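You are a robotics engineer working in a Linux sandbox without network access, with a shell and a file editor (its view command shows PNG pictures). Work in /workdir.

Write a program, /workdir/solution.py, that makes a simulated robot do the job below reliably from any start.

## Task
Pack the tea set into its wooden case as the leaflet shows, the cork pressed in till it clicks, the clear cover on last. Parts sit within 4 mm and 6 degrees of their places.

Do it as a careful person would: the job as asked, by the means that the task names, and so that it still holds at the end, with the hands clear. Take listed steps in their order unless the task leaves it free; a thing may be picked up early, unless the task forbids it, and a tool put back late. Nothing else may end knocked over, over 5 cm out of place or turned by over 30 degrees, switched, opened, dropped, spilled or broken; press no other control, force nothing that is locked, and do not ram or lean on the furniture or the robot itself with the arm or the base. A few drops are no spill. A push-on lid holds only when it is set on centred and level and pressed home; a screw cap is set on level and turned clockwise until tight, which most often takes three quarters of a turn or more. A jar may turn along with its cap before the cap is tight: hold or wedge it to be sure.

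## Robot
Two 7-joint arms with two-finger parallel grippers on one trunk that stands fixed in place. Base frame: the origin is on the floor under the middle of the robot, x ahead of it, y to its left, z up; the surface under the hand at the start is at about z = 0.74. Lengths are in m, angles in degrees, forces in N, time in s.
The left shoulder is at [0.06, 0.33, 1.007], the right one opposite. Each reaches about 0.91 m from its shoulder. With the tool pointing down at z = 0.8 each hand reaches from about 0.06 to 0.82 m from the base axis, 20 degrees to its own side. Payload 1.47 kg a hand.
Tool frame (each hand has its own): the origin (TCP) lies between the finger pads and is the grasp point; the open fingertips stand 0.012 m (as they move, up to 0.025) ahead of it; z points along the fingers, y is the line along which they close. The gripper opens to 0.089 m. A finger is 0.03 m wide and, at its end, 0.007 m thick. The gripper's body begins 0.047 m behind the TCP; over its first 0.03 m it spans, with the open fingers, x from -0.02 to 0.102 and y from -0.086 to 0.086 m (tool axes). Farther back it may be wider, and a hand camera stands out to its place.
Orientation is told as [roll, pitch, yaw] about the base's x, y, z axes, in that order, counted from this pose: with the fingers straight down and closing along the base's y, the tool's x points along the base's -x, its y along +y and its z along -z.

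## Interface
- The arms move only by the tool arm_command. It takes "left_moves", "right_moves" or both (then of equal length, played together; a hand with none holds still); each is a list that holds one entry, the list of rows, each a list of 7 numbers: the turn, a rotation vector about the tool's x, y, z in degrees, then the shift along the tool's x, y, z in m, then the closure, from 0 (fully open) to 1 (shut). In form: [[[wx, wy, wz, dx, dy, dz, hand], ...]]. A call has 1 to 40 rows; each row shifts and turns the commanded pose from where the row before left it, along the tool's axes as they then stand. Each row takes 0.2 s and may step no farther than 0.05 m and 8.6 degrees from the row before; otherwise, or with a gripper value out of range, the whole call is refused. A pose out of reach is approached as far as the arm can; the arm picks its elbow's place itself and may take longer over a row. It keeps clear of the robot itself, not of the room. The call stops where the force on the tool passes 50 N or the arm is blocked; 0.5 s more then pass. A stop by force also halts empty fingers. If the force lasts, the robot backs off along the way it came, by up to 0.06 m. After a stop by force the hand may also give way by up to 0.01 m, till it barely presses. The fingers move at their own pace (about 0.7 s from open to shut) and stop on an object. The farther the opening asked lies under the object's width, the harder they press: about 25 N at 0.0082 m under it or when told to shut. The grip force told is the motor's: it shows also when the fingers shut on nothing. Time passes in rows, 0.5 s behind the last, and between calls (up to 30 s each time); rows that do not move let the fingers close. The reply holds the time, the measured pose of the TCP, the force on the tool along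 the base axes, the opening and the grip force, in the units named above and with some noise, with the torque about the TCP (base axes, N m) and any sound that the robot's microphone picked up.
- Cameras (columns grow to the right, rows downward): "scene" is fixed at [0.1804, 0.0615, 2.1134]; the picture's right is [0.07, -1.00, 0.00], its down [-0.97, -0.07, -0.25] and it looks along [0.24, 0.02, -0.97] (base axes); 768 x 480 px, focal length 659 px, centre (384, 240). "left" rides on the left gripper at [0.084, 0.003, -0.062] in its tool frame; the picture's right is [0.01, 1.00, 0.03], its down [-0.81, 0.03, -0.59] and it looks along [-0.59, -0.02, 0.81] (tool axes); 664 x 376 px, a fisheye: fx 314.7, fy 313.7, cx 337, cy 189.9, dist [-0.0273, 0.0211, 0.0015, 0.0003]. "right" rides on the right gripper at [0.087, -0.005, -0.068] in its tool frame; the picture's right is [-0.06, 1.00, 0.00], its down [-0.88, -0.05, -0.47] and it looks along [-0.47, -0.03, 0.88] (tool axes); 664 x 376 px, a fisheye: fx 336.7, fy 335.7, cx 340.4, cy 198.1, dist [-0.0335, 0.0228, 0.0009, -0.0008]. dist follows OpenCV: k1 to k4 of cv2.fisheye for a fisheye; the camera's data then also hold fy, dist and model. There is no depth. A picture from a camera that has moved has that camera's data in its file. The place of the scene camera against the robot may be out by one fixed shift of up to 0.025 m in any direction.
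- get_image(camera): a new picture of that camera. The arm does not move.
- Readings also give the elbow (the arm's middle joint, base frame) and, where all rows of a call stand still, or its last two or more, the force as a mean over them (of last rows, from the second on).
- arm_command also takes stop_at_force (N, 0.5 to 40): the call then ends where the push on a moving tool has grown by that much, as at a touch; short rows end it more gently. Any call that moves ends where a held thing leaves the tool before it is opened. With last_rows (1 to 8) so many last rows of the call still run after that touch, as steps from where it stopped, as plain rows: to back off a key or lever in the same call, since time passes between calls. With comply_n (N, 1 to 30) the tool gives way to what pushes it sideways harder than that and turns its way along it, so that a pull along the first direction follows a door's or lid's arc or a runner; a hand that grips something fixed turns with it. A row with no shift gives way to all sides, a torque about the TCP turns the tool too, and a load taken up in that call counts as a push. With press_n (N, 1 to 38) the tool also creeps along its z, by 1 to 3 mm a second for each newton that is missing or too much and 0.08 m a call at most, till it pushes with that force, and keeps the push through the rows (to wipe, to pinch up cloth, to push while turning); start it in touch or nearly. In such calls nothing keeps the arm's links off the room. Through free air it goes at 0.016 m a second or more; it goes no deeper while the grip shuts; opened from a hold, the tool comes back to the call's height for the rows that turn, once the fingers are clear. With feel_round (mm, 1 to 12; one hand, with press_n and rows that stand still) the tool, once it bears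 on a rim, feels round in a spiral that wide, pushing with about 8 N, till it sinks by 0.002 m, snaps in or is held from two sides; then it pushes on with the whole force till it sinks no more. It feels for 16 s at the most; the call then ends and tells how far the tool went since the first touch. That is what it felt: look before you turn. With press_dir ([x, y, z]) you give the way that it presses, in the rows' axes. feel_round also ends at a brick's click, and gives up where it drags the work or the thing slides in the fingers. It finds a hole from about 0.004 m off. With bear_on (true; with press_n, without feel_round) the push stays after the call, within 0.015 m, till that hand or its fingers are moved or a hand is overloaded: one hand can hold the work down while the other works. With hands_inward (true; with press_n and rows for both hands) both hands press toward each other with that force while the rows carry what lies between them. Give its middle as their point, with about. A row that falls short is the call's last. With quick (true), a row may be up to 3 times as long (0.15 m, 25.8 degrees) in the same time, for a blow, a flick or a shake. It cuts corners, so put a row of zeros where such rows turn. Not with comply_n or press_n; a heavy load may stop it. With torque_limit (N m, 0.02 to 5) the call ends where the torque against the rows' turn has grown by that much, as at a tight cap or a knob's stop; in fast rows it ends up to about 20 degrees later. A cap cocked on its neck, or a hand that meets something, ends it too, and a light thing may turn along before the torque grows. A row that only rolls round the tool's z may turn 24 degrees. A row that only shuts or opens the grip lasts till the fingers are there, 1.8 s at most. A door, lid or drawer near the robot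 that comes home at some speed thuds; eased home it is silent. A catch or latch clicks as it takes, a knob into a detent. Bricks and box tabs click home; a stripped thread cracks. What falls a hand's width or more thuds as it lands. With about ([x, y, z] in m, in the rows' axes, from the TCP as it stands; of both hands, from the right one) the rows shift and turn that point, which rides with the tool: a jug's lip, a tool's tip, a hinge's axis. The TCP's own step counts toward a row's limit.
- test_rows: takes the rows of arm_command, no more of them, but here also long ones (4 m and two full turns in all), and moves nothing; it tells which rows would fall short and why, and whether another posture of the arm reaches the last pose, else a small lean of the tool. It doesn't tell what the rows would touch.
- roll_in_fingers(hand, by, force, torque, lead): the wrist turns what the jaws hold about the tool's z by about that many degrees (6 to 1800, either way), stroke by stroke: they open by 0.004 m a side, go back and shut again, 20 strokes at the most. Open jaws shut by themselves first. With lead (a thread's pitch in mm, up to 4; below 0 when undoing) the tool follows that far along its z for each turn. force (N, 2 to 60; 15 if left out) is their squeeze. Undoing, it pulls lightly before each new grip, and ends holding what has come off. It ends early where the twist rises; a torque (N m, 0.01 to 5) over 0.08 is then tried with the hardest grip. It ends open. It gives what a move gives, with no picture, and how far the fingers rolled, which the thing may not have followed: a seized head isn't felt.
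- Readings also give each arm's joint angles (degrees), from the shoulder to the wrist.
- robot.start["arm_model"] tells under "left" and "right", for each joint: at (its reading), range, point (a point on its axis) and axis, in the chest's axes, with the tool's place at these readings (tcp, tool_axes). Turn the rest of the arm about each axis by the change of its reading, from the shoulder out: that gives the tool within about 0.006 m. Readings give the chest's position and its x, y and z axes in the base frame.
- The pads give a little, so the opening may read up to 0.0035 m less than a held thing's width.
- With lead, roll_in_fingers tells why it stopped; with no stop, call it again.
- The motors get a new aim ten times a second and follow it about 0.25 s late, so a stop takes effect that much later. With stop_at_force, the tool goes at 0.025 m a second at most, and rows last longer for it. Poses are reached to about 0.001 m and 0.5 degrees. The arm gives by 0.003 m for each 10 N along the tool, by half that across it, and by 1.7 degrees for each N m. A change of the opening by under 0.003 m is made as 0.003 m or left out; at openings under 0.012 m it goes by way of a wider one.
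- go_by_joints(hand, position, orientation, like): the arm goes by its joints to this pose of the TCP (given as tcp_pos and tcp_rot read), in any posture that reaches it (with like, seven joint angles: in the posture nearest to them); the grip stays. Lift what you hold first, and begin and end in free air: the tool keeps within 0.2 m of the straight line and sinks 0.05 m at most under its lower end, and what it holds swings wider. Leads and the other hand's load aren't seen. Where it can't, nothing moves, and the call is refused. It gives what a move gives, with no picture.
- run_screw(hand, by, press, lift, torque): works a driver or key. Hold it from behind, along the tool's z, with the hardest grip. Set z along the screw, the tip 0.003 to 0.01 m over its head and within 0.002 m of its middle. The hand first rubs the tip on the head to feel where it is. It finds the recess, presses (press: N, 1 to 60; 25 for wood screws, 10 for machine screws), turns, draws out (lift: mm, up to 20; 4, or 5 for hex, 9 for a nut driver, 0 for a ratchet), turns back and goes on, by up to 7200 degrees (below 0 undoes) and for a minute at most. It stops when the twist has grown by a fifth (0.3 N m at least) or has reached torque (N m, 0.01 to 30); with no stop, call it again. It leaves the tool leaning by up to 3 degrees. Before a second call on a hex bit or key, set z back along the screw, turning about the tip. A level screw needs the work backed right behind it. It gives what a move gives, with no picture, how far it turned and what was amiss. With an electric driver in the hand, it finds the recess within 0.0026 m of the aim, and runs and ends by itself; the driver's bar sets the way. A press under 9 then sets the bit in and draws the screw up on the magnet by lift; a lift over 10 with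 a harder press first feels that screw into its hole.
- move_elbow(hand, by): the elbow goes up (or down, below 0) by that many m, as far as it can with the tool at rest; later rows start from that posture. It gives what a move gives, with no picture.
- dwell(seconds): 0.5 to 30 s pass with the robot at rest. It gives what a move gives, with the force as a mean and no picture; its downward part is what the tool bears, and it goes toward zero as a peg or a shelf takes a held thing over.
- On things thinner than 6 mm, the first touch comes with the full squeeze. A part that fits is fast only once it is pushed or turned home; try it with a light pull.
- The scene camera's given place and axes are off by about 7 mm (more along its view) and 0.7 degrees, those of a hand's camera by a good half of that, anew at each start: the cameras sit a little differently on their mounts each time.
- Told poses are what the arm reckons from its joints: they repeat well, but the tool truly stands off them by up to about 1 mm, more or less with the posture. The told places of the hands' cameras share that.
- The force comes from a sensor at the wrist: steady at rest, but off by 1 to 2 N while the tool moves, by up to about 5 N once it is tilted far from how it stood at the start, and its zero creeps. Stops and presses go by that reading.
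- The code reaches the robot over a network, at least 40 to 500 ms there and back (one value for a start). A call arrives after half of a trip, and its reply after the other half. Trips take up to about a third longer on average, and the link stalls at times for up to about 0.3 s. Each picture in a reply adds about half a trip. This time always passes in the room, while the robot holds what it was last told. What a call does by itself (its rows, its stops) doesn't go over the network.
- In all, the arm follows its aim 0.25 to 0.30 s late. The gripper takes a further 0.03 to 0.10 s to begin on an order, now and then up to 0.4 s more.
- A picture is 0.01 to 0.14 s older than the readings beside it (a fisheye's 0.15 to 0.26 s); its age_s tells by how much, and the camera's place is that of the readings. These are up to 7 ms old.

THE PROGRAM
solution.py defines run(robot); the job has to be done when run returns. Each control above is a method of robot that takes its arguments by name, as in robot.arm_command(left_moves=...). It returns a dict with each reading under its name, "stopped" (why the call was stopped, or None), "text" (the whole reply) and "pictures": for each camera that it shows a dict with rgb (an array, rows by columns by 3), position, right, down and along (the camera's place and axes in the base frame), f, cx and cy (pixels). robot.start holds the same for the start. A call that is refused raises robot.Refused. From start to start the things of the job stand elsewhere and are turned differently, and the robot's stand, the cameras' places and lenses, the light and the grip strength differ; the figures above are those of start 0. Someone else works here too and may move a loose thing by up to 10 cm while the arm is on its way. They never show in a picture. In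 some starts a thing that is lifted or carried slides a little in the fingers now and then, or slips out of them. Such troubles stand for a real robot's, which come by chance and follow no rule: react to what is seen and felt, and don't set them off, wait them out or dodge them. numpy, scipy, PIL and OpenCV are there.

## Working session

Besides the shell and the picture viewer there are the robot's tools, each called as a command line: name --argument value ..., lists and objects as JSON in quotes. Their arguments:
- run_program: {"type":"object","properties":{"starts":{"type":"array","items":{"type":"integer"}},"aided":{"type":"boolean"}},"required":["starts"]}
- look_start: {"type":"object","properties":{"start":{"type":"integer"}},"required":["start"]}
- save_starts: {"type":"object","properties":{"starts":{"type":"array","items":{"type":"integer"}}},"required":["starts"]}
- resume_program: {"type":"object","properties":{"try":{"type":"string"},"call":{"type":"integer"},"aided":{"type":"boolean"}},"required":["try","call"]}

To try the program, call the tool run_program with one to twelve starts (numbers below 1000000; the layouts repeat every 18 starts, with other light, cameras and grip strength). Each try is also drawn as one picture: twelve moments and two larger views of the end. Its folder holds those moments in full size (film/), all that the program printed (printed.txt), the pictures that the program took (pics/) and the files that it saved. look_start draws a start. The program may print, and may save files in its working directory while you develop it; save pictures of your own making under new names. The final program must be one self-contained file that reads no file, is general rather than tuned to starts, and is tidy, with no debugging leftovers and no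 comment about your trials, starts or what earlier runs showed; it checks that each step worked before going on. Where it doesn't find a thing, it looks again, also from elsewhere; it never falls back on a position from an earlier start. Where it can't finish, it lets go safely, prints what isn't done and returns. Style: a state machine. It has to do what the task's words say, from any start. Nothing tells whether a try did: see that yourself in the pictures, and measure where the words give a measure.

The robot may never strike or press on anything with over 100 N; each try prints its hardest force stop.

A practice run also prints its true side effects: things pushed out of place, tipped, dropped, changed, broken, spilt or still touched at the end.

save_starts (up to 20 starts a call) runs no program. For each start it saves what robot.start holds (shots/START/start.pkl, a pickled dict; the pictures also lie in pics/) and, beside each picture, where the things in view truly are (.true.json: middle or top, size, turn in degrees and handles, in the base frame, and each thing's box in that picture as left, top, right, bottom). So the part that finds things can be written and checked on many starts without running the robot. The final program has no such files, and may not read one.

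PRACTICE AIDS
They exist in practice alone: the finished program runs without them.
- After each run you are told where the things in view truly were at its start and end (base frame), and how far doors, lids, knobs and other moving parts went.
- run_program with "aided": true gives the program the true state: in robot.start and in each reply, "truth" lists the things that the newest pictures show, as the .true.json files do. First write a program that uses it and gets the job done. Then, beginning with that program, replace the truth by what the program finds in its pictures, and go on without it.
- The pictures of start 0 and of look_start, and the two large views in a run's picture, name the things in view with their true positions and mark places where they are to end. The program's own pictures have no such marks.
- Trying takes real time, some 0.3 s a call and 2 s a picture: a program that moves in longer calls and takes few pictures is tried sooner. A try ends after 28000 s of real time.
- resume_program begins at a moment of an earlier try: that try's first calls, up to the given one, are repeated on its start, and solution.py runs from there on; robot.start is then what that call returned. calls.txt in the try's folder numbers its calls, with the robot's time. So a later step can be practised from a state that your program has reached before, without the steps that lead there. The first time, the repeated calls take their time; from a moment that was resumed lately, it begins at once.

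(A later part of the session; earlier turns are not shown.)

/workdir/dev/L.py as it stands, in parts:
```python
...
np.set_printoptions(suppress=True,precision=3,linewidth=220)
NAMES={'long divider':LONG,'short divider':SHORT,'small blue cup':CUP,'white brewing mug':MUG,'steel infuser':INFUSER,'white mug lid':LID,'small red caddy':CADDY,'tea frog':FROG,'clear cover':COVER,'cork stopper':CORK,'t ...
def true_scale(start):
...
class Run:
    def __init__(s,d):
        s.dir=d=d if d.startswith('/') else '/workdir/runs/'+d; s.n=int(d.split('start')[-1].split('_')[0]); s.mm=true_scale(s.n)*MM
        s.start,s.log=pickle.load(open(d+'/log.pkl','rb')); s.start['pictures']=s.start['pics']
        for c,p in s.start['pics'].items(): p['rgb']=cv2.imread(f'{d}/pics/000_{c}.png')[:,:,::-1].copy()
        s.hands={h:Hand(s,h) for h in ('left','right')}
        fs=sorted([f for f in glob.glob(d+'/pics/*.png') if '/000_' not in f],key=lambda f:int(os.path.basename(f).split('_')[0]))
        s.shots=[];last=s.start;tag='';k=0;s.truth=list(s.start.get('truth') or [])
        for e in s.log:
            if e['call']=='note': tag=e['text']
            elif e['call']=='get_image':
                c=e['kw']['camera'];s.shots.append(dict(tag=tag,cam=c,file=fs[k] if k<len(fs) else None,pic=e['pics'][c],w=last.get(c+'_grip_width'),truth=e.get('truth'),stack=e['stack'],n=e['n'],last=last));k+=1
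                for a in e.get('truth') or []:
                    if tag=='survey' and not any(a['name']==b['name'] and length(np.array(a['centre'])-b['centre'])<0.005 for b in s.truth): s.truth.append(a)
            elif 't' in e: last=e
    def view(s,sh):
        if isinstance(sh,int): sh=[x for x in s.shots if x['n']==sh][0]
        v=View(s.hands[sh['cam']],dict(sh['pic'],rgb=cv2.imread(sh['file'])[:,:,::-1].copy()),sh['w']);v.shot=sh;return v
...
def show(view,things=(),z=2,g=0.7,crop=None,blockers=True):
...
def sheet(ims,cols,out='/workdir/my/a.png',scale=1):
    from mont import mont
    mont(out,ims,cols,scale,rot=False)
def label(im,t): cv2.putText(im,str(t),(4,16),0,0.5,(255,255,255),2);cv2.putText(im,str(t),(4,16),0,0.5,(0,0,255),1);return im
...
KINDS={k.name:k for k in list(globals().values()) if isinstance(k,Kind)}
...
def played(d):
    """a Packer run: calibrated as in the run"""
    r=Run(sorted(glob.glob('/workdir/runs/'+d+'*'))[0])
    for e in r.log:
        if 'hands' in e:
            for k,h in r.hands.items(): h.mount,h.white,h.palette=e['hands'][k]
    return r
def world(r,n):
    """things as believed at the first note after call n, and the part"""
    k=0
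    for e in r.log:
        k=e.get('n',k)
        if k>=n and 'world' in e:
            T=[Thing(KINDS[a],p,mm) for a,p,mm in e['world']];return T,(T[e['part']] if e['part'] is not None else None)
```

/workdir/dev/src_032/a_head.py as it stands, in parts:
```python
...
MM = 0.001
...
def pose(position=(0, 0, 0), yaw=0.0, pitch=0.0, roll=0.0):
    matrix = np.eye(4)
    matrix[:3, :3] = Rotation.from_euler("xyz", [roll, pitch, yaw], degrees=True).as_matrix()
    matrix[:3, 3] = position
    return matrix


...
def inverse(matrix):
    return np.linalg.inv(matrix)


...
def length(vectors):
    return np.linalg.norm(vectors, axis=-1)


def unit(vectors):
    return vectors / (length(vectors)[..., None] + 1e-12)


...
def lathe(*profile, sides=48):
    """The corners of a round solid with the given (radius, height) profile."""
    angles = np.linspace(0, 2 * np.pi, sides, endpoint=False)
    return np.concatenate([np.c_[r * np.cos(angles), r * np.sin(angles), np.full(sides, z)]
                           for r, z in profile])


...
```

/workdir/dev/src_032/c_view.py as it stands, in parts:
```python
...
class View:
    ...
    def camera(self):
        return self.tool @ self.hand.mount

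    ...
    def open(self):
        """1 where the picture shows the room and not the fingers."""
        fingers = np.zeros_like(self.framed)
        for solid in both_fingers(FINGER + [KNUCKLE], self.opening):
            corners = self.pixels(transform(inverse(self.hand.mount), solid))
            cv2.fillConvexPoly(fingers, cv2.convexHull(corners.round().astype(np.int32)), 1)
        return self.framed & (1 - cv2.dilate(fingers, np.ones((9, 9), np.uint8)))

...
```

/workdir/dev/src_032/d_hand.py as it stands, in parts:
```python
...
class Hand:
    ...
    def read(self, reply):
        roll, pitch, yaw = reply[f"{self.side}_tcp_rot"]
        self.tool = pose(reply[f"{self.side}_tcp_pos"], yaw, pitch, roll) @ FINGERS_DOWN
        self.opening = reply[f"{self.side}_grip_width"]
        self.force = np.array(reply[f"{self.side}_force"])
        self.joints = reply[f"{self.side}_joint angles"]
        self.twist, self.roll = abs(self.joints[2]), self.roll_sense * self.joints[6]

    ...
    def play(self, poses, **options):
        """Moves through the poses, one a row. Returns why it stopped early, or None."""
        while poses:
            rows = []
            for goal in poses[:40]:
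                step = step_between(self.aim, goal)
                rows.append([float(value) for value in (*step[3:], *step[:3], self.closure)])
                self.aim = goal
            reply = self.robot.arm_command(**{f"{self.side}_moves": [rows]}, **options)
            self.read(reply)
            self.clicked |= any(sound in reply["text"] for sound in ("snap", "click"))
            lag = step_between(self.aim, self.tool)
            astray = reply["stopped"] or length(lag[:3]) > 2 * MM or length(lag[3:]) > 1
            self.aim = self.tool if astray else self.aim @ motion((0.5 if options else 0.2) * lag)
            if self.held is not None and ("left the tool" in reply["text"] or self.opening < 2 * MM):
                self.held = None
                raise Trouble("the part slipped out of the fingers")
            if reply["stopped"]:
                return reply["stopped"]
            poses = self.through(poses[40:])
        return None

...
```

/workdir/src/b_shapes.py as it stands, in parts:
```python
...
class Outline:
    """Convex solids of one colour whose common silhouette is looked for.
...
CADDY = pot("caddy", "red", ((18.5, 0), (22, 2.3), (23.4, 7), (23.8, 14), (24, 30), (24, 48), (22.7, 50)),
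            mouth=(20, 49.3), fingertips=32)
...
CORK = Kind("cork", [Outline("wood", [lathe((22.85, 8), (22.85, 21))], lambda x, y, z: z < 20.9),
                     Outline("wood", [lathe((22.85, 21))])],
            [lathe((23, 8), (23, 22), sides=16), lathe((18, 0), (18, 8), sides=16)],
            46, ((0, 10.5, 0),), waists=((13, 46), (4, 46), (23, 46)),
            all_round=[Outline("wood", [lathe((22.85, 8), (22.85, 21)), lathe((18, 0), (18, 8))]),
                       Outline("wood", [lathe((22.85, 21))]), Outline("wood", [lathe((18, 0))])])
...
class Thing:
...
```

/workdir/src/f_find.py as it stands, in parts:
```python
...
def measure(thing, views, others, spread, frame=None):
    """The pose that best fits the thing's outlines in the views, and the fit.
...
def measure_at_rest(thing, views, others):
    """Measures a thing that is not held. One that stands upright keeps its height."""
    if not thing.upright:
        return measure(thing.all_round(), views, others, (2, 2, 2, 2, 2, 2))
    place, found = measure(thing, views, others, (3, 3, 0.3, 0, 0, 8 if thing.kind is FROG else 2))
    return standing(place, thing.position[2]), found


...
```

View /workdir/my/a.png

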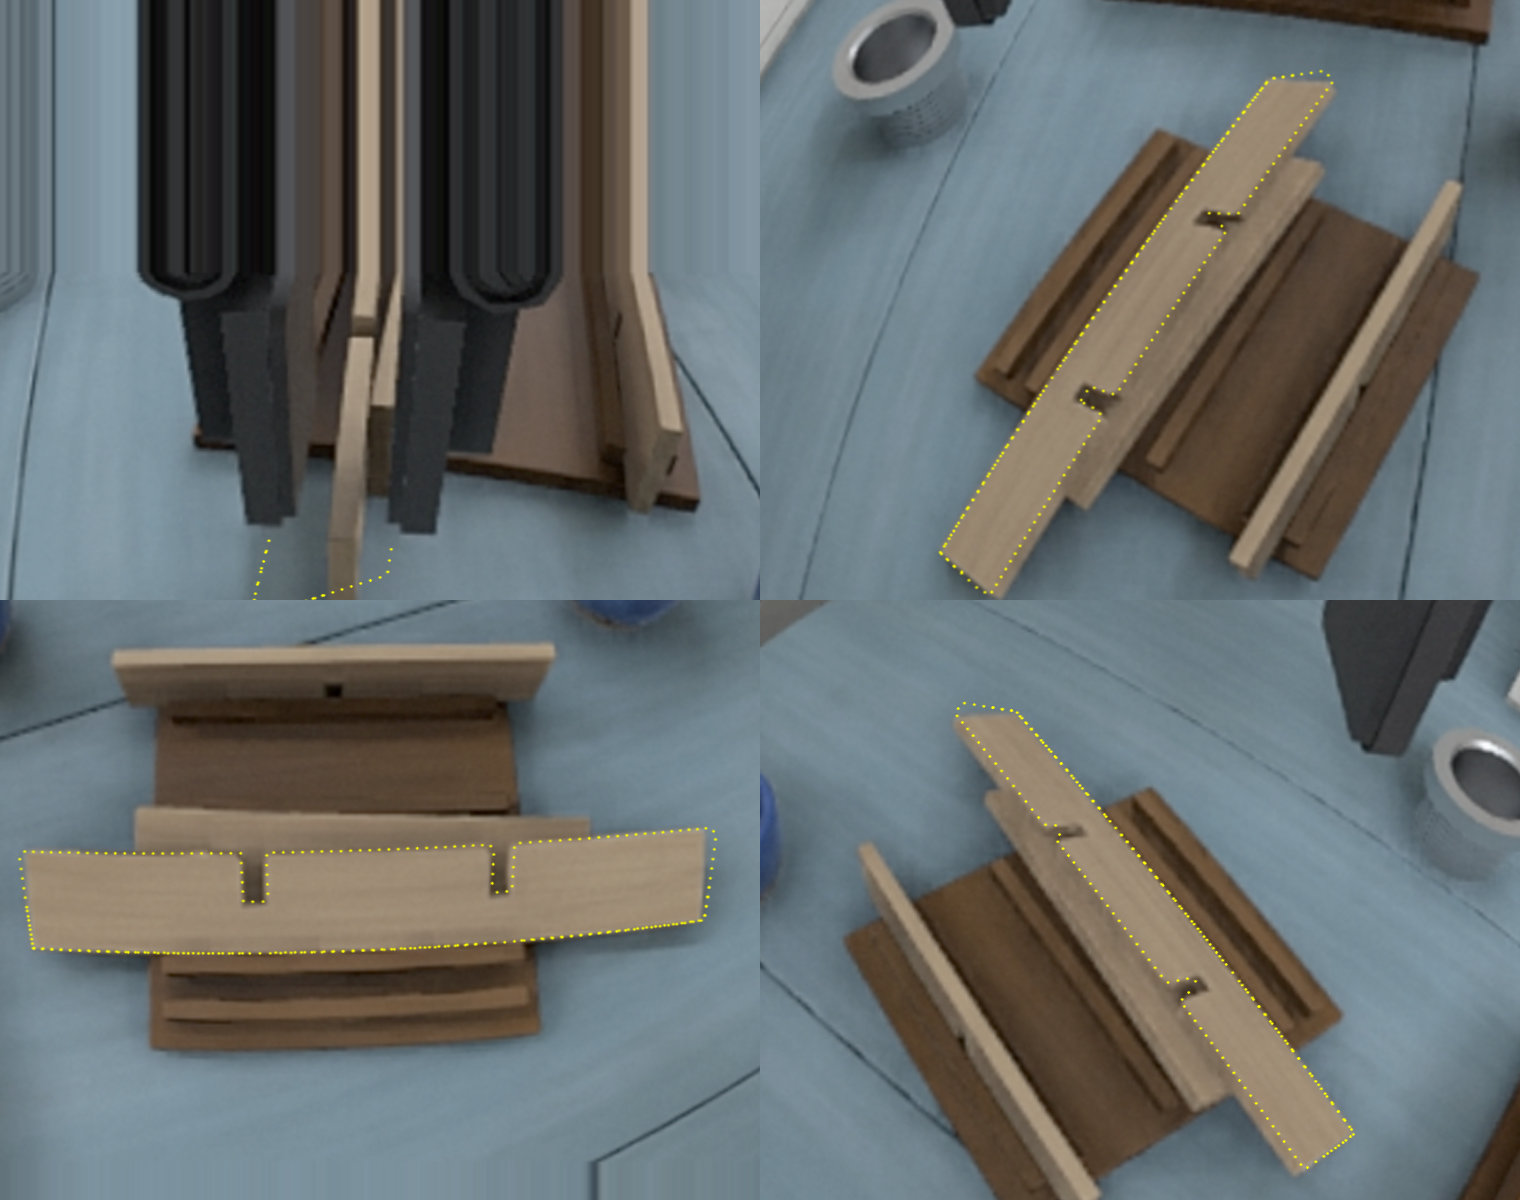

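```bash
cd /workdir/dev; python3 lg.py 034_start95 | cut -c1-150 | awk '/cork/{f=1} f' | head -60; cat ../src/g_plan.py
```

```text
186 plan cork 1.8  
193 grip 45.8 [-0.3 -0.1 -0.5]  
196 target case [0.2 0.9 -0.1 0 0 0.1] 1.0 177  
196 target caddy [-0.5 0.3 0.1] 0.69 54  
196 held [0.3 0 -1.5 0 2.3 0 ] 0.67 64  
198 target case [0.5 -0.1 -0.3 0 0 0 ] 0.96 164  
198 target caddy [-0.3 0.8 0 ] 0.62 46  
198 held [1.8 -0.2 -1.5 0 0.8 0 ] 0.65 62  
201 lower True [-0.5 0 -9.3 -0.1 0.1 0.2] [-0.3 0.4 0.2]  
201 BLOCKED 9.3 cork 
203 target case [-0.3 -0.1 -0.2 0 0 0 ] 0.99 168  
203 target caddy [-0.2 0.2 0.1] 0.71 61  
203 held [0.2 0 -0.1 0 0.1 0 ] 0.81 78  
205 target case [0 0 -0.4 0 0 0 ] 0.97 162  
205 target caddy [-0.3 0.9 0 ] 0.58 42  
205 held [1.5 -0.3 -1.3 0 0.6 0 ] 0.79 74  
208 lower True [-1.2 0.4 -10.7 0 0.1 -0.2] [-0.4 0.1 0.2]  
208 BLOCKED 10.8 cork 
210 target case [0.1 0.2 -0.3 0 0 0 ] 0.98 163  
210 target caddy [-0.2 0.3 0.1] 0.66 59  
210 held [-1. 0.1 0.7 0 -0.3 0 ] 0.79 76  
212 target case [0.1 -0.2 -0.2 0 0 0 ] 0.96 160  
212 target caddy [-0.4 0.8 0 ] 0.58 42  
212 held [1.1 0 -0.9 0 0.4 0 ] 0.77 72  
215 lower True [-0.2 0.2 -10.9 0.1 0.1 0.3] [-0.5 0.2 0.3]  
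215 BLOCKED 10.9 cork 
217 target case [-0.1 0.4 -0.2 0 0 0 ] 0.98 162  
217 target caddy [-0.2 0.2 0.1] 0.71 62  
217 held [-0.8 -0.1 0.6 0 -0.4 0 ] 0.81 78  
219 target case [0 -0.5 -0.1 0 0 0 ] 0.97 161  
219 target caddy [-0.6 0.6 0 ] 0.59 45  
219 held [0.9 -0.1 -0.6 0 0.3 0 ] 0.83 79  
222 lower True [-1.3 0 -11.1 -0.1 0.1 -0.2] [-0.5 0.2 0.2]  
222 BLOCKED 11.2 cork 
224 target case [0.1 0.4 -0.2 0 0 0 ] 0.98 165  
224 target caddy [-0.2 0.1 0.1] 0.68 63  
224 held [-0.8 0 0.6 0 -0.3 0 ] 0.79 76  
226 target case [0.1 -0.2 -0.2 0 0 0 ] 0.95 159  
226 target caddy [-0.4 0.6 0 ] 0.64 47  
226 held [0.7 0 -0.6 0 0.3 0 ] 0.77 73  
229 lower True [-0.2 -0.1 -10.3 -0.1 0.1 -0.2] [-0.2 -0.2 0 ]  
229 BLOCKED 10.3 cork 
231 target case [-0.2 0 -0.2 0 0 0 ] 0.99 161  
231 target caddy [-0.2 0.2 0.1] 0.74 67  
231 held [-0.8 0 0.6 0 -0.4 0 ] 0.82 78  
233 target case [0.1 -0.1 -0.2 0 0 0 ] 0.96 159  
233 target caddy [-0.4 0.7 0 ] 0.61 46  
233 held [0.8 0 -0.6 0 0.4 0 ] 0.8 75  
236 lower True [-1.3 0.5 -11.1 0 -0.2 0.3] [-0.6 -0.1 0.3]  
236 BLOCKED 11.2 cork 
238 target case [0 0.3 -0.3 0 0 -0.1] 0.99 167  
238 target caddy [-0.2 0.2 0.1] 0.74 71  
238 held [-0.4 -0.1 0.3 0 -0.2 0 ] 0.78 74  
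240 target case [0 -0.1 -0.2 0 0 0.1] 0.95 160  
240 target caddy [-0.2 0.5 0 ] 0.57 41  
240 held [0.8 -0.1 -0.7 0 0.2 0 ] 0.84 80  
243 lower True [-0.6 -0.3 -11. 0 -0.2 -0.2] [0.1 -0.3 0 ]  
243 BLOCKED 11.0 cork 
245 target case [-0.1 0 -0.2 0 0 -0.1] 0.97 160  
245 target caddy [0.2 0.1 0.1] 0.79 70  
# ---------------------------------------------------------------- choosing a grasp

MEETING_POINT = (0.42, 0.0, 1.0)    # where one hand holds a part out to the other


@dataclass
class Grasp:
    hand: Hand
    hold: np.ndarray        # the tool's pose in the part's frame
    held: np.ndarray        # the part's pose in the tool frame, where the tool may lean to be in reach
    width: float            # of the part between the pads
    opening: float          # for taking it
    cost: float
    spin: float = 0.0       # the turn of the part on its place, one under which it looks the same
    spot: np.ndarray = None  # where the part is brought, if not to its seat
    then: "Grasp" = None    # how the other hand takes the part over

    @property
    def loose(self):
        """The opening for letting go."""
        return max(self.width + 6 * MM, 13 * MM)


def solids_near(things, position, reach=0.2):
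    near = [thing for thing in things if length((thing.position - position)[:2]) < reach + thing.kind.radius * thing.mm]
    table = [table_solid(thing) for thing in things if thing.kind is CASE]
    return [solid for thing in near for solid in thing.solids()] + table


def as_gripped(tool, place, hold):
    """A thing's pose in the tool frame once the pads have squared it up between them."""
    relative = inverse(tool) @ place @ hold
    pitch = np.degrees(np.arctan2(relative[0, 2], relative[2, 2]))
    return pose(relative[:3, 3] * (1, 0, 1), pitch=pitch) @ inverse(hold)


def strain(hand, tool, opening, solids):
    """The cost of a pose, for little room round the gripper and for an awkward arm."""
    room = clearance(transform(tool, hand_points(opening)), solids) / MM
    roll, distance = abs(hand.roll_for(tool)), hand.bearing(tool[:3, 3])[1]
    most = 166 - max(0, tilt_of(tool @ FINGERS_DOWN) - 20) / 4
    if roll > most or room < -1:
        return np.inf
    return 12 * np.exp(-room / 1.5) + np.exp(-room / 10) + (roll / most) ** 12 + 2 * (distance / 0.72) ** 8


def packing_grips(thing):
    """The grips with which a thing can be packed, as (the fingertips' place in its frame, width, cost)."""
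    kind = thing.kind
    for (offset, fingertips, cost), turn in product(kind.grips, range(0, 360, kind.grip_turn)):
        yield pose(yaw=turn) @ pose((-offset * thing.mm, 0, fingertips * thing.mm)), kind.width * thing.mm, cost


def lifting_grips(thing, by_ends=False):
    """The grips from above on a thing that has fallen over.

    A divider is taken by its edges. The others are taken across their axis, or at need by their ends.
    """
    kind, mm = thing.kind, thing.mm
    if kind in DIVIDERS:
        for offset, side, turn in product((21, -21, 48, -48), (90, -90), (0, 180)):
            place = pose((offset * mm, 0, kind.height / 2 * mm), roll=side) @ pose(yaw=turn)
            yield place, kind.height * mm, abs(offset) / 20
        return
    turns = range(0, 360, 180 if tilt_of(thing.pose) < 168 else 45)
    ways = [(height, width, turn, 3 * rank) for rank, (height, width) in enumerate(kind.waists) for turn in turns]
    if by_ends and abs(tilt_of(thing.pose) - 90) < 25:
        ways += [(kind.height / 2, kind.height, turn, 10) for turn in (90, -90)]
    for (height, width, turn, cost), (over, extra) in product(ways, ((-4, 0), (4, 4), (10, 8))):
        place = pose(thing.points(height * UP) + over * MM * UP, heading_of(thing.pose) + turn)
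        yield inverse(thing.pose) @ place, width * mm, cost + extra


def takes(hands, thing, grips, others):
    """The grasps that take a thing by one of the grips, cheapest first."""
    solids, grasps = solids_near(others, thing.position), []
    plays = ((8, 0),) if thing.kind in DIVIDERS else ((12, 0), (6, 2))
    for hand, (place, width, cost), (play, extra) in product(hands, grips, plays):
        hold, opening = backed(place @ FINGERS_DOWN, fingertip(width)), width + play * MM
        tool, lean = hand.eased(thing.pose @ hold)
        askew = abs(step_between(thing.pose @ hold, tool)[3])
        if lean <= 20 and askew <= 6:
            cost += extra + strain(hand, tool, opening, solids) + 0.3 * lean + askew
            grasps.append(Grasp(hand, hold, as_gripped(tool, thing.pose, hold), width, opening, cost))
    return sorted((grasp for grasp in grasps if np.isfinite(grasp.cost)), key=lambda grasp: grasp.cost)


def plan_grasp(hands, thing, goal, others, limit=np.inf):
    """The cheapest grasp with which one hand takes the thing and sets it at the goal, if any."""
    solids, best = solids_near(others, goal[:3, 3]), None
    for grasp in takes(hands, thing, packing_grips(thing), others):
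        hand = grasp.hand
        if grasp.cost >= limit:
            break
        for spin in range(0, 360, thing.kind.period):
            tool = goal @ pose(yaw=spin) @ inverse(grasp.held)
            if min(hand.slack(tool) + hand.slack(raised(tool, thing.kind.hover))) >= 0:
                swing = abs(hand.roll_for(tool) - hand.roll_for(thing.pose @ grasp.hold))
                total = grasp.cost + strain(hand, tool, grasp.loose, solids) + swing / 300
                if total < limit:
                    best, limit = replace(grasp, spin=spin, cost=total), total
    return best


def gripper(tool, opening):
    """A hand as a thing that blocks the view and the way of the other."""
    return Thing(Kind("gripper", [], both_fingers(FINGER + [KNUCKLE], opening) + [CAMERA_BODY]), tool, 1.0)


def plan_handover(hands, thing, goal, others):
    """The cheapest grasp that lifts a fallen thing and holds it out to the other hand, if any.

    Where they meet, both hands lean by the same angle, each to its own side.
    """
    best, limit = None, np.inf
    for grasp, yaw in product(takes(hands, thing, lifting_grips(thing), others)[:8], (0, 25, -25)):
        giver, takers = grasp.hand, [hand for hand in hands if hand is not grasp.hand]
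        x, y, _ = grasp.hold[:3, :3] @ (0.01, 0, -1)
        offered = (pose(MEETING_POINT, yaw + 90 * np.sign(giver.shoulder[1]), -tilt_of(grasp.hold @ FINGERS_DOWN) / 2)
                   @ pose(yaw=-np.degrees(np.arctan2(y, x))))
        tool = offered @ grasp.hold
        cost = grasp.cost + strain(giver, tool, grasp.opening, []) + abs(giver.roll_for(tool)) / 60 + abs(yaw) / 50
        then = cost < limit and plan_grasp(takers, replace(thing, pose=offered), goal,
                                           others + [gripper(tool, grasp.opening)], limit - cost)
        if then:
            best, limit = replace(grasp, spot=offered, then=then), cost + then.cost
    return best


def plan_shift(hands, thing, spots, others):
    """The cheapest grasp that moves a fallen thing, as it lies, to a free spot and turns it crosswise, if any."""
    centred = pose(yaw=-heading_of(thing.pose)) @ shifted(thing.pose, -thing.middle())
    lying = raised(centred, -transform(centred, thing.kind.corners * thing.mm)[:, 2].min())
    for grasp, spot, heading in product(takes(hands, thing, lifting_grips(thing, True), others), spots, (90, -90)):
        goal = pose(spot[:3, 3], heading) @ lying
        tool, solids = goal @ inverse(grasp.held), solids_near(others, spot[:3, 3])
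        if min(grasp.hand.slack(tool)) >= 0 and strain(grasp.hand, tool, grasp.opening, solids) < 4:
            return replace(grasp, spot=goal)
    return None


def lookout(hand, worker, part, others):
    """A pose from which the hand's camera sees the face of the part that the worker holds."""
    solids = solids_near(others, part.position, 0.35)
    hull = [faces(transform(worker.tool, hand_points(worker.opening)))]
    inward = -np.sign(hand.shoulder[1])
    ways = []
    for apart, past in product(range(55, 170, 5), (0, 20, -20)):
        direction = worker.bearing(part.position)[0] + inward * apart
        position = transform(pose(part.position, direction), (-0.22, 0, 0.11))
        tool = pose(position, direction + past, -22) @ FINGERS_DOWN
        body = transform(tool, hand_points(FULL_OPENING))
        if (min(hand.slack(tool)) > 0.01 and abs(hand.roll_for(tool)) < 158
                and clearance(body, solids) > 0.025 and clearance(body, hull) > 0.05):
            unseen = hidden((tool @ hand.mount)[:3, 3], part.points(part.kind.skin) - 0.03 * UP, solids).mean()
            edge_on = np.cos(np.radians(direction - yaw_of(part.pose))) ** 4
            swing = abs(hand.roll_for(tool) - hand.roll)
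            ways.append((unseen + 2 * edge_on + (45 / apart) ** 4 + abs(past) / 200 + swing / 1500, tool))
    if not ways:
        raise Trouble("the other hand finds no place to watch from")
    return min(ways, key=lambda way: way[0])[1]
```

```bash
cd /workdir/dev; python3 lg.py 034_start95 '' 245 290| cut -c1-130; python3 - <<'E'
from L import *
r=played('034_start95');ims=[]
for n in (196,198,205,245):
    T,p=world(r,n+1);v=r.view(n);cad=[t for t in T if t.kind is CADDY][0]
    ims+=[label(show(v,[p],z=3.5,crop=(420,520))*0+cv2.resize(show(v,[p,cad],z=3.5,crop=(420,520)),(420,520)),n)]
for n in (196,198,205,245):
    T,p=world(r,n+1);v=r.view(n);q=replace(p,kind=replace(p.kind,outlines=[]))
    ims+=[label(show(v,[q],z=3.5,crop=(420,520)),n)]
sheet(ims,4)
E
```

```text
== 034_start95
245 target case [-0.1 0 -0.2 0 0 -0.1] 0.97 160  
245 target caddy [0.2 0.1 0.1] 0.79 70  
245 held [-0.6 -0.1 0.5 0 -0.3 0 ] 0.83 80  
247 target case [-0.1 -0.1 -0.3 0 0 0.1] 0.96 157  
247 target caddy [-0.1 0.5 0 ] 0.61 48  
247 held [0.4 0.1 -0.3 0 0.3 0 ] 0.86 82  
250 lower True [-0.7 0.3 -11.5 -0.1 0.5 -0.2] [-0.4 0.2 0.2]  
250 BLOCKED 11.5 cork 
251 TROUBLE back_off the cork does not go in cork 
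253 held [-1. 0.2 0.7 0 -0.4 0 ] 0.81 77  
255 lower True [0.2 0.1 -4.9 0.2 -0.4 0.1] [-0.2 -0.2 0.1]  
258 check [-1.1 -3.6 0.1 0 0 0 ] 0.82 87  
258 plan cork 1.8  
265 grip 45.8 [-0.4 -0.2 -0.4]  
268 target case [-0.6 0 0 0 0 0.1] 0.99 179  
268 target caddy [0.3 0 0 ] 0.92 67  
268 held [-0.1 0 -0.7 0 -0.5 0 ] 0.94 91  
270 target case [-0.2 0.1 -0.2 0 0 0 ] 0.99 201  
270 target caddy [0.1 -0.5 0 ] 0.9 69  
270 held [0.7 0 -0.6 0 0.4 0 ] 0.96 93  
275 lower True [0.5 -0.4 -1.3 -0.1 0.2 0.1] [-0.4 -0.2 0.2]  
278 target case [0.4 0.2 0 0 0 0 ] 0.99 195  
278 check [-0.2 -0.4 0.3 0 0 0 ] 0.96 104  
282 push [-0.9 0.5 -3. ] [619. 15.1 843.2] [0.2 -0.4 3.1] False  
283 push [-1.6 0.9 -6. ] [619.1 15. 843.1] [-0.9 0.3 6.9] False  
284 push [-2.8 1.6 -9. ] [619. 15.1 843. ] [-0.7 0.2 10.3] False  
285 push [-3.9 2.2 -12. ] [618.7 15.2 843. ] [-0.1 -0.1 13.3] False  
286 push [-4.7 2.7 -15. ] [618.8 15.3 842.8] [-0.9 -0.1 16.9] False  
287 push [-5.8 3.3 -18. ] [618.4 15.6 842.1] [-0.5 0.1 19.5] True  
288 pushed [619.6 16. 842.6] [-0.2 -0.3 -0.4] True  
289 plan infuser 1.8  
```

View /workdir/my/a.png

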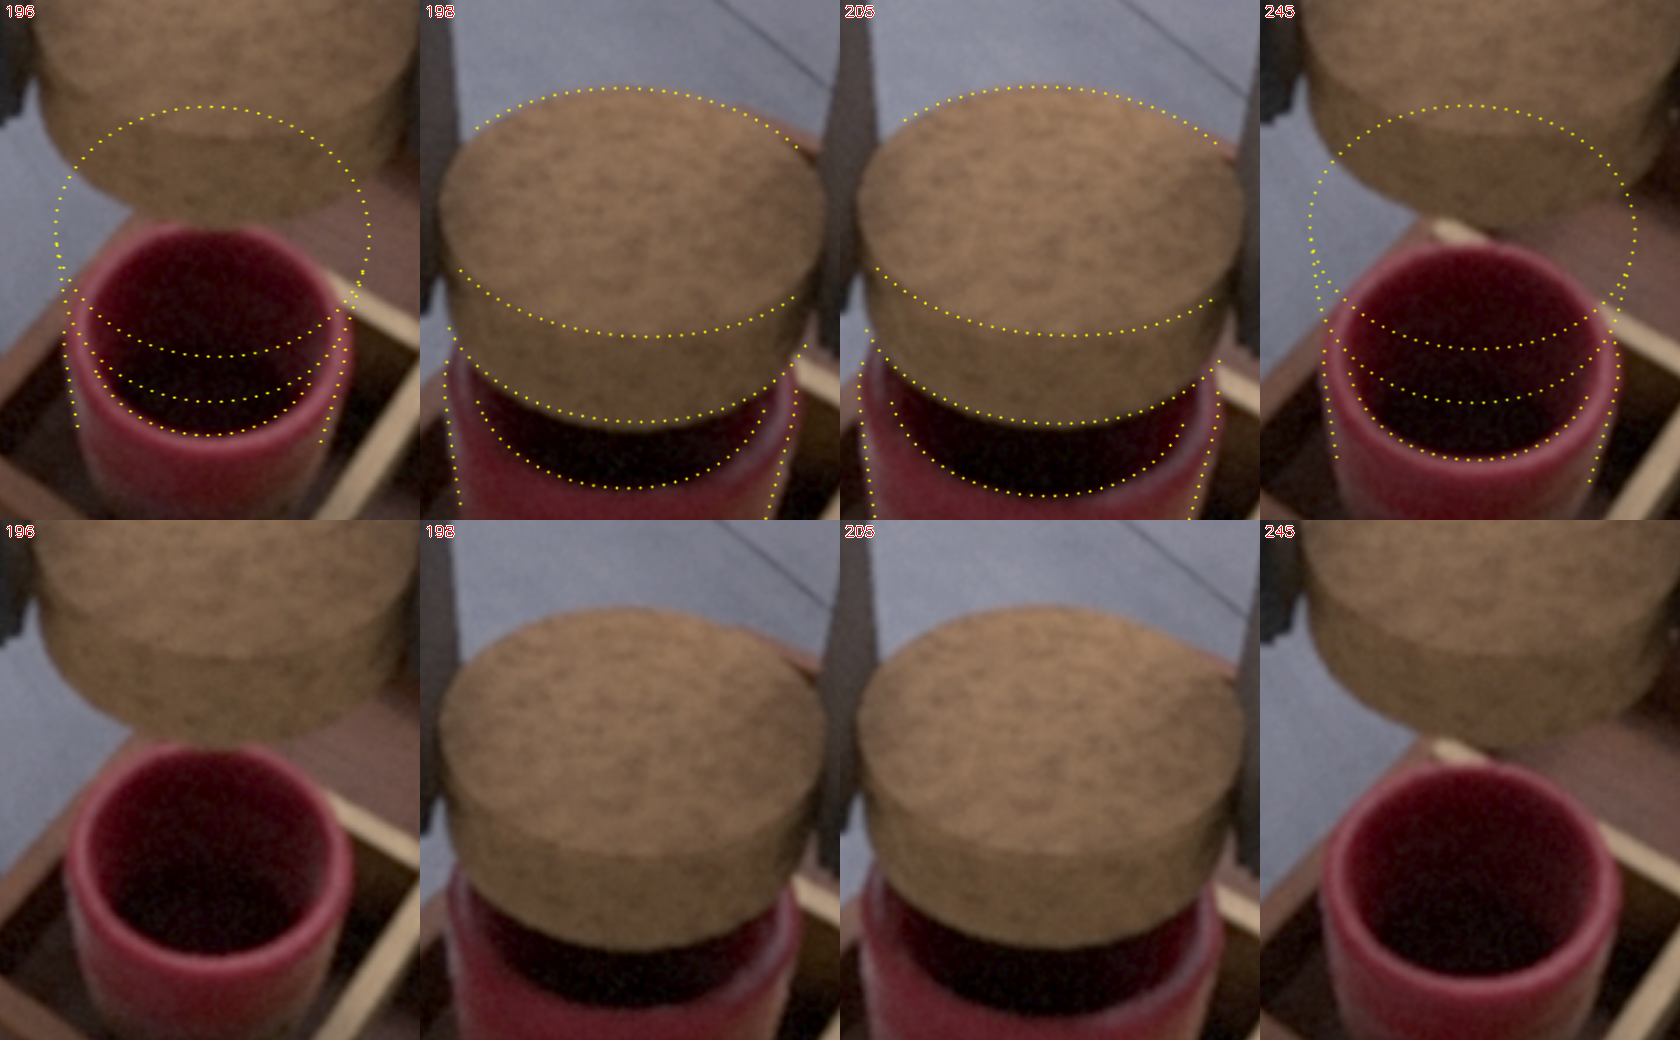

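```bash
cd /workdir/dev; cat > n2.py <<'E'
from L import *
r=played('034_start95');ims=[]
for g,ns in ((193,(196,198,203)),(265,(268,270))):
  T,p=world(r,g);e=[e for e in r.log if e.get('n')==g][0];h=r.hands[e['side']];h.read(e);held=inverse(h.tool)@p.pose;held[1,3]=0
  print(e['side'],held[:3,3]*1000)
  for n in ns:
    v=r.view(n);p.pose=v.tool@held;pads=v.tool@pose((0,0,.015));O=[t for t in T if t is not p];out=[]
    ims.append(label(show(v,[p],z=3,crop=(400,420)),n))
    for s in range(0,13,2):
        q=replace(p,pose=pads@pose((0,0,s*MM))@inverse(pads)@p.pose)
        P,f=measure(q,[v],O,(2, 0.3, 1, 0.1, 3, 0.2),pads);out.append('%d:%.2f(%.1f,%.1f,%.0f)'%(s,f.support,f.x[0]*1000,f.x[2]*1000+s,f.x[4]))
    print(n,round(v.opening*1000,1),*out)
sheet(ims,5,scale=.8)
E
python3 n2.py
```

```text
left [-0.419  0.    34.237]
196 49.1 0:0.69(0.3,-1.5,2) 2:0.72(-0.4,0.6,-2) 4:0.66(-0.8,1.4,-4) 6:0.67(-1.4,2.5,-5) 8:0.46(-4.4,6.6,0) 10:0.41(1.7,10.7,-5) 12:0.46(1.0,12.0,-6)
198 49.1 0:0.59(1.1,-2.1,3) 2:0.75(0.1,0.2,-2) 4:0.71(-0.5,1.1,-3) 6:0.64(-1.0,2.1,-4) 8:0.57(3.6,8.5,-4) 10:0.56(2.1,11.0,-3) 12:0.57(1.1,12.5,-2)
203 49.1 0:0.75(1.0,-1.9,2) 2:0.76(-0.2,0.1,-1) 4:0.74(-0.7,0.8,-2) 6:0.67(-1.6,2.3,-4) 8:0.52(-4.3,6.0,2) 10:0.41(2.1,10.1,-4) 12:0.42(1.0,12.2,-2)
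left [ 0.079  0.    34.437]
268 49.1 0:0.94(-0.1,-0.8,-0) 2:0.94(-0.4,-0.4,-1) 4:0.92(-0.7,-0.1,-1) 6:0.88(-1.0,0.3,-1) 8:0.68(-4.8,5.9,3) 10:0.46(1.3,10.4,-6) 12:0.44(0.3,12.4,-3)
270 49.1 0:0.95(0.4,-1.2,-0) 2:0.95(0.1,-0.9,-0) 4:0.93(-0.2,-0.5,-1) 6:0.93(-0.6,0.0,-1) 8:0.67(-4.9,6.2,4) 10:0.41(1.4,10.9,-3) 12:0.45(0.6,12.2,-3)
```

View /workdir/my/a.png

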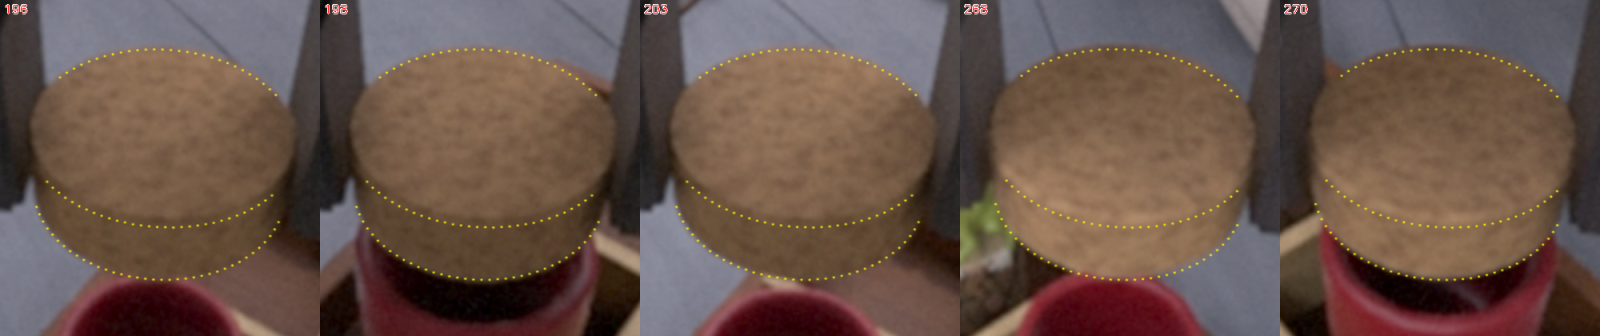

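```bash
cd /workdir/dev; grep -n "def sight" -A36 ../src/h_pack.py; grep -n "def pick" -A26 ../src/h_pack.py | grep -n -i "note\|held"; cat > n3.py <<'E'
from L import *
import re,collections
S=collections.defaultdict(list)
for f in sorted(glob.glob('/workdir/runs/02[4-9]*/log.pkl')+glob.glob('/workdir/runs/03*/log.pkl')):
    s,log=pickle.load(open(f,'rb'));cur=None;n=0
    for e in log:
        n=e.get('n',n)
        if e['call']!='note': continue
        w=e['text'].split()[0]
        if w=='grip': cur=dict(run=f.split('/')[-2],n=n,kind=e['world'][e['part']][0],h=[],b=0);S[cur['kind']].append(cur)
        if w=='held' and cur and not cur['b']: cur['h'].append([float(x) for x in re.findall(r'-?\d+\.?\d*',e['text'])])
        if w=='BLOCKED' and cur: cur['b']+=1
for k,A in S.items():
    if 'div' in k: continue
    B=[a for a in A if len(a['h'])==2 or k=='cover' and a['h']]
    X=np.array([np.r_[np.array(a['h'])[0,[0,2,4]],np.array(a['h']).sum(0)[[0,2,4]],a['h'][0][6]] for a in B])
    print(k,len(B),'blocked',[a['b'] for a in B if a['b']],'median',np.median(X,0).round(2),'p90 abs',np.percentile(abs(X),90,0).round(1)[:6])
    for a,x in zip(B,X):
        if abs(x[3])>1.5 or abs(x[4])>2.5 or a['b']: print('    ',a['run'],a['n'],x.round(2),a['b'])
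E
python3 n3.py
```

```text
192:    def sight(self):
193-        """Measures the part's seat, and how the part sits in the fingers. Tells whether the seat is there."""
194-        part, hand, view = self.part, self.hand, self.hand.look()
195-        part.pose = view.tool @ hand.held
196-        if self.seating:
197-            if not self.follow_case(view):
198-                return False
199-            for below in [thing for thing in self.packed if thing.kind is self.step.on]:
200-                place, found = measure(below, [view], self.things, (2, 2, 0.2, 0, 0, 0))
201-                if found.support > 0.75 and found.count > 25:
202-                    below.pose = standing(place, below.position[2])
203-                note("target", below.kind.name, np.round(found.x[:3] * 1000, 1), round(found.support, 2), found.count)
204-        if self.riders(self.step):
205-            return True
206-        others, stages = self.others, [([view], (2, 0.3, 1, 0.1, 3, 0.2))]
207-        if self.watcher:
208-            side = self.watcher.look()
209-            self.watcher_offset = arm_offset(side, view, part)
210-            side.tool = shifted(side.tool, self.watcher_offset)
211-            others.append(gripper(view.tool, view.opening))
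212-            stages = [([side], (3, 0, 3, 0, 4, 0)), ([view, side], (1, 0.3, 0.5, 0.1, 0.5, 0.2))]
213-        for views, spread in stages:
214-            place, found = measure_held(part.bare() if self.watcher else part, views, others, spread, view.tool)
215-            if found.support > GOOD_FIT:
216-                part.pose, hand.held = place, inverse(view.tool) @ place
217-            note("held", np.round(found.x * np.r_[[1000] * 3, 1, 1, 1], 1), round(found.support, 2), found.count)
218-        return True
219-
220-    # ---- states
221-
222-    def survey(self):
223-        """Looks over the whole table with both hands, from other places each time."""
224-        self.views = views = []
225-        ahead, aside, _ = transform(pose(yaw=130 * self.surveys), (0.07 * bool(self.surveys), 0, 0))
226-        self.surveys += 1
227-        for hand in self.hands:
228-            self.use(hand)
12:416-        note("grip", round(hand.opening / part.mm, 1), hand.force)
15:419-        hand.held, hand.clicked = as_gripped(hand.tool, part.pose, grasp.hold), False
caddy 38 blocked [] median [0.1  0.05 0.15 0.1  0.1  0.1  0.9 ] p90 abs [1.1 0.9 0.8 1.3 1.1 0.9]
     025_start47 132 [-1.4   2.1   0.7  -1.9   2.5   0.4   0.81] 0
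     028_start54 330 [-1.3  -0.6   5.3  -2.3  -1.1   9.4   0.45] 0
frog 39 blocked [51] median [ 0.3 -0.2 -0.7  0.5 -0.5 -1.4  0.7] p90 abs [1.2 0.8 1.7 1.3 1.3 2.5]
     027_start70 168 [-1.4  -1.    5.4   0.8  -1.    4.3   0.43] 51
     029_start54 153 [ 0.5   0.   -0.7  -4.   -1.   -9.    0.63] 0
     030_start52 159 [-3.6   0.6  -8.9  -4.5   1.2  -9.3   0.66] 0
mug 36 blocked [] median [ 0.   -0.2  -0.1   0.1  -0.2  -0.1   0.92] p90 abs [1.1 0.9 0.8 1.  1.2 0.8]
     025_start49 186 [ 0.4   5.1  -0.2   0.1   5.4  -0.2   0.82] 0
     025_start50 198 [ 0.2  -0.1   0.1   1.9   4.5  -0.8   0.98] 0
     030_start51 305 [ 2.3  -0.5   1.    2.2  -0.5   0.9   0.89] 0
cork 34 blocked [8] median [ 0.25 -0.3  -0.3   0.6  -0.65 -0.2   0.9 ] p90 abs [0.7 1.1 1.4 1.1 1.3 1.1]
     030_start52 308 [ 0.9  -1.6   1.8   2.   -2.7   2.6   0.75] 0
     034_start95 193 [ 0.3  -1.5   2.3   2.1  -3.    3.1   0.67] 8
infuser 32 blocked [] median [-0.15  0.2  -0.15 -0.2   0.3  -0.2   1.  ] p90 abs [0.7 0.6 0.6 0.8 0.7 0.6]
     030_start52 401 [ 2.5  -0.5  -3.6   2.8  -0.6  -3.2   0.72] 0
lid 33 blocked [] median [ 0.1   0.2   0.8   0.3  -0.1   0.    0.96] p90 abs [0.8 1.1 1.6 1.1 1.2 0.9]
     030_start53 322 [-0.   -2.4   1.9   0.3  -2.6   1.3   0.99] 0
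cup 90 blocked [] median [ 0.3  -0.1   0.45  0.1   0.05  0.2   0.89] p90 abs [0.9 0.7 0.9 1.2 0.9 0.9]
     025_start48 300 [ 1.9  -0.2  -0.    1.9  -0.2   0.    0.89] 0
     025_start49 287 [-1.5   0.5  -0.3  -2.4   0.9   0.1   0.53] 0
     029_start54 279 [ 0.1  -0.2   0.9  -2.7  -1.7  12.5   0.75] 0
     034_start98 291 [-1.8   2.   11.4  -1.6   1.8  11.9   0.78] 0
cover 27 blocked [1, 1] median [-0.2  -0.3   0.   -0.2  -0.3   0.    0.95] p90 abs [1.  2.  0.2 1.  2.  0.2]
     025_start48 326 [-2.3  2.   0.2 -2.3  2.   0.2  0.9] 0
     027_start59 334 [0.2  4.3  0.1  0.2  4.3  0.1  0.95] 0
     027_start74 340 [-0.2  -0.7  -0.1  -0.2  -0.7  -0.1   0.95] 1
     034_start102 357 [-1.8   1.1   0.1  -1.8   1.1   0.1   0.95] 0
     034_start104 350 [-0.2  -0.4  -0.1  -0.2  -0.4  -0.1   0.92] 1
     034_start98 349 [-0.2   5.6  -0.2  -0.2   5.6  -0.2   0.95] 0
```

```bash
cd /workdir/dev; nproc; cat > n4.py <<'E'
from L import *
import collections
from multiprocessing import Pool
SIL=[Outline("wood",[lathe((22.85,8),(22.85,21))])]
def one(d):
    r=played(d);out=[];cur=None
    for i,e in enumerate(r.log):
        if e['call']=='arm_command' and 'side' in e: last=e
        if e['call']=='note' and e['text'].startswith('grip'):
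            T=[Thing(KINDS[a],p,mm) for a,p,mm in e['world']];p=T[e['part']];h=r.hands[last['side']];h.read(last)
            cur=None
            if p.kind in (CORK,) and p.upright:
                held=inverse(h.tool)@p.pose;held[1,3]=0;cur=dict(n=last['n'],k=0)
        if e['call']=='get_image' and 'sight' in e['stack'] and cur and cur['k']<2:
            cur['k']+=1;v=r.view(e['n']);T,p=world(r,e['n']);O=[t for t in T if t is not p];p.pose=v.tool@held;pads=v.tool@pose((0,0,.015));row=[]
            for q,sp in ((p,(2,.3,1,.1,3,.2)),(replace(p,kind=replace(p.kind,outlines=SIL)),(2,.3,1,.1,3,.2)),(p,(1,.3,.5,.1,.7,.2))):
                P,f=measure(q,[v],O,sp,pads);dd=(inverse(v.tool)@P-held)[:3,3]*1000;row+=[dd[0],dd[2],f.x[4],f.support]
            out.append((d,e['n'],row))
    return out
D=[f.split('/')[-2] for f in sorted(glob.glob('/workdir/runs/02[4-9]*/log.pkl')+glob.glob('/workdir/runs/03*/log.pkl'))]
with Pool(4) as P: R=sum(P.map(one,D),[])
X=np.array([x[2] for x in R]);print(len(X));print('mean',X.mean(0).round(2));print('std ',X.std(0).round(2));print('max ',abs(X).max(0).round(2));print('min',X.min(0).round(2))
for d,n,x in R:
    if max(abs(np.array(x)[[0,4,8,1,5,9]]))>1.6: print(d,n,np.round(x,1))
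E
time python3 n4.py
```

```text
2
67
mean [ 0.28 -0.56 -0.21  0.89 -0.33 -0.08 -1.19  0.96  0.08 -0.38 -0.33  0.89]
std  [0.62 0.45 0.85 0.08 0.44 0.26 0.49 0.04 0.41 0.28 0.39 0.08]
max  [2.53 2.12 3.49 1.   1.21 0.68 2.33 1.   1.11 0.99 1.85 0.99]
min [-1.05 -2.12 -1.47  0.59 -1.21 -0.68 -2.33  0.87 -1.11 -0.99 -1.05  0.65]
028_start54 201 [ 2.1 -1.4  3.2  0.8  0.   0.4 -0.4  1.  -0.2  0.3  1.8  0.7]
028_start54 203 [ 2.5 -1.7  3.5  0.8  0.2  0.3 -0.6  1.   0.4  0.1 -0.2  0.9]
034_start95 198 [ 1.9 -2.1  2.6  0.6 -0.2 -0.2 -1.7  0.9  0.2 -0.4 -0.9  0.7]
real	0m7.960s
user	0m14.448s
sys	0m0.768s
```

```bash
cd /workdir/dev; cat > n5.py <<'E'
from L import *
import collections
from multiprocessing import Pool
SIL=[Outline("wood",[lathe((22.85,8),(22.85,21))])]
def one(d):
    r=played(d);out=[]
    for i,e in enumerate(r.log):
        if e['call']=='get_image' and e['stack'][0] in('locate','check','review'):
            T,p=world(r,e['n'])
            if e['stack'][0]=='review': p=[t for t in T if t.kind is CORK][0]
            if p is None or p.kind is not CORK or not p.upright: continue
            v=r.view(e['n']);O=[t for t in T if t is not p]
            (A,f),(B,g)=[measure_at_rest(q,[v],O) for q in (p,replace(p,kind=replace(p.kind,outlines=SIL)))]
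            away=unit((p.position-v.camera[:3,3])*(1,1,0))
            t=[a for a in e.get('truth') or [] if a['name']=='cork stopper']
            er=[(M[:3,3]-t[0]['centre'])@away*1000 if t else np.nan for M in (A,B)]
            out.append((e['stack'][0],d,e['n'],[f.support,g.support,g.count,(B-A)[:3,3]@away*1000,length((B-A)[:3,3])*1000,*er]))
    return out
D=[f.split('/')[-2] for f in sorted(glob.glob('/workdir/runs/02[4-9]*/log.pkl')+glob.glob('/workdir/runs/03*/log.pkl'))]
with Pool(2) as P: R=sum(P.map(one,D),[])
for s in('locate','check','review'):
    X=np.array([x[3] for x in R if x[0]==s and x[3][0]>.55]);print(s,len(X),'median',np.nanmedian(X,0).round(2),'std',np.nanstd(X,0).round(2))
for x in R:
    if min(x[3][:2])<.7 or x[3][4]>1: print(*x[:3],np.round(x[3],2))
E
time python3 n5.py
```

```text
locate 70 median [ 0.95  0.99 84.    0.02  0.04  0.26  0.28] std [0.05 0.01 9.39 0.06 0.04 0.74 0.77]
check 35 median [ 0.85  0.95 74.   -0.05  0.07 -0.07 -0.12] std [0.06 0.03 4.37 0.11 0.1  0.59 0.62]
review 64 median [ 0.93  0.97 39.   -0.17  0.2  -1.12 -1.47] std [ 0.05  0.04 17.1   0.29  0.23  0.76  0.8 ]
review 028_start54 321 [ 0.96  1.   24.   -1.26  1.35 -0.11 -1.37]
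review 029_start54 375 [ 1.    0.96 25.   -0.96  1.02 -0.56 -1.52]
review 034_start97 414 [ 0.92  1.   23.   -0.98  1.04   nan   nan]
real	0m14.452s
user	0m25.257s
sys	0m1.304s
```

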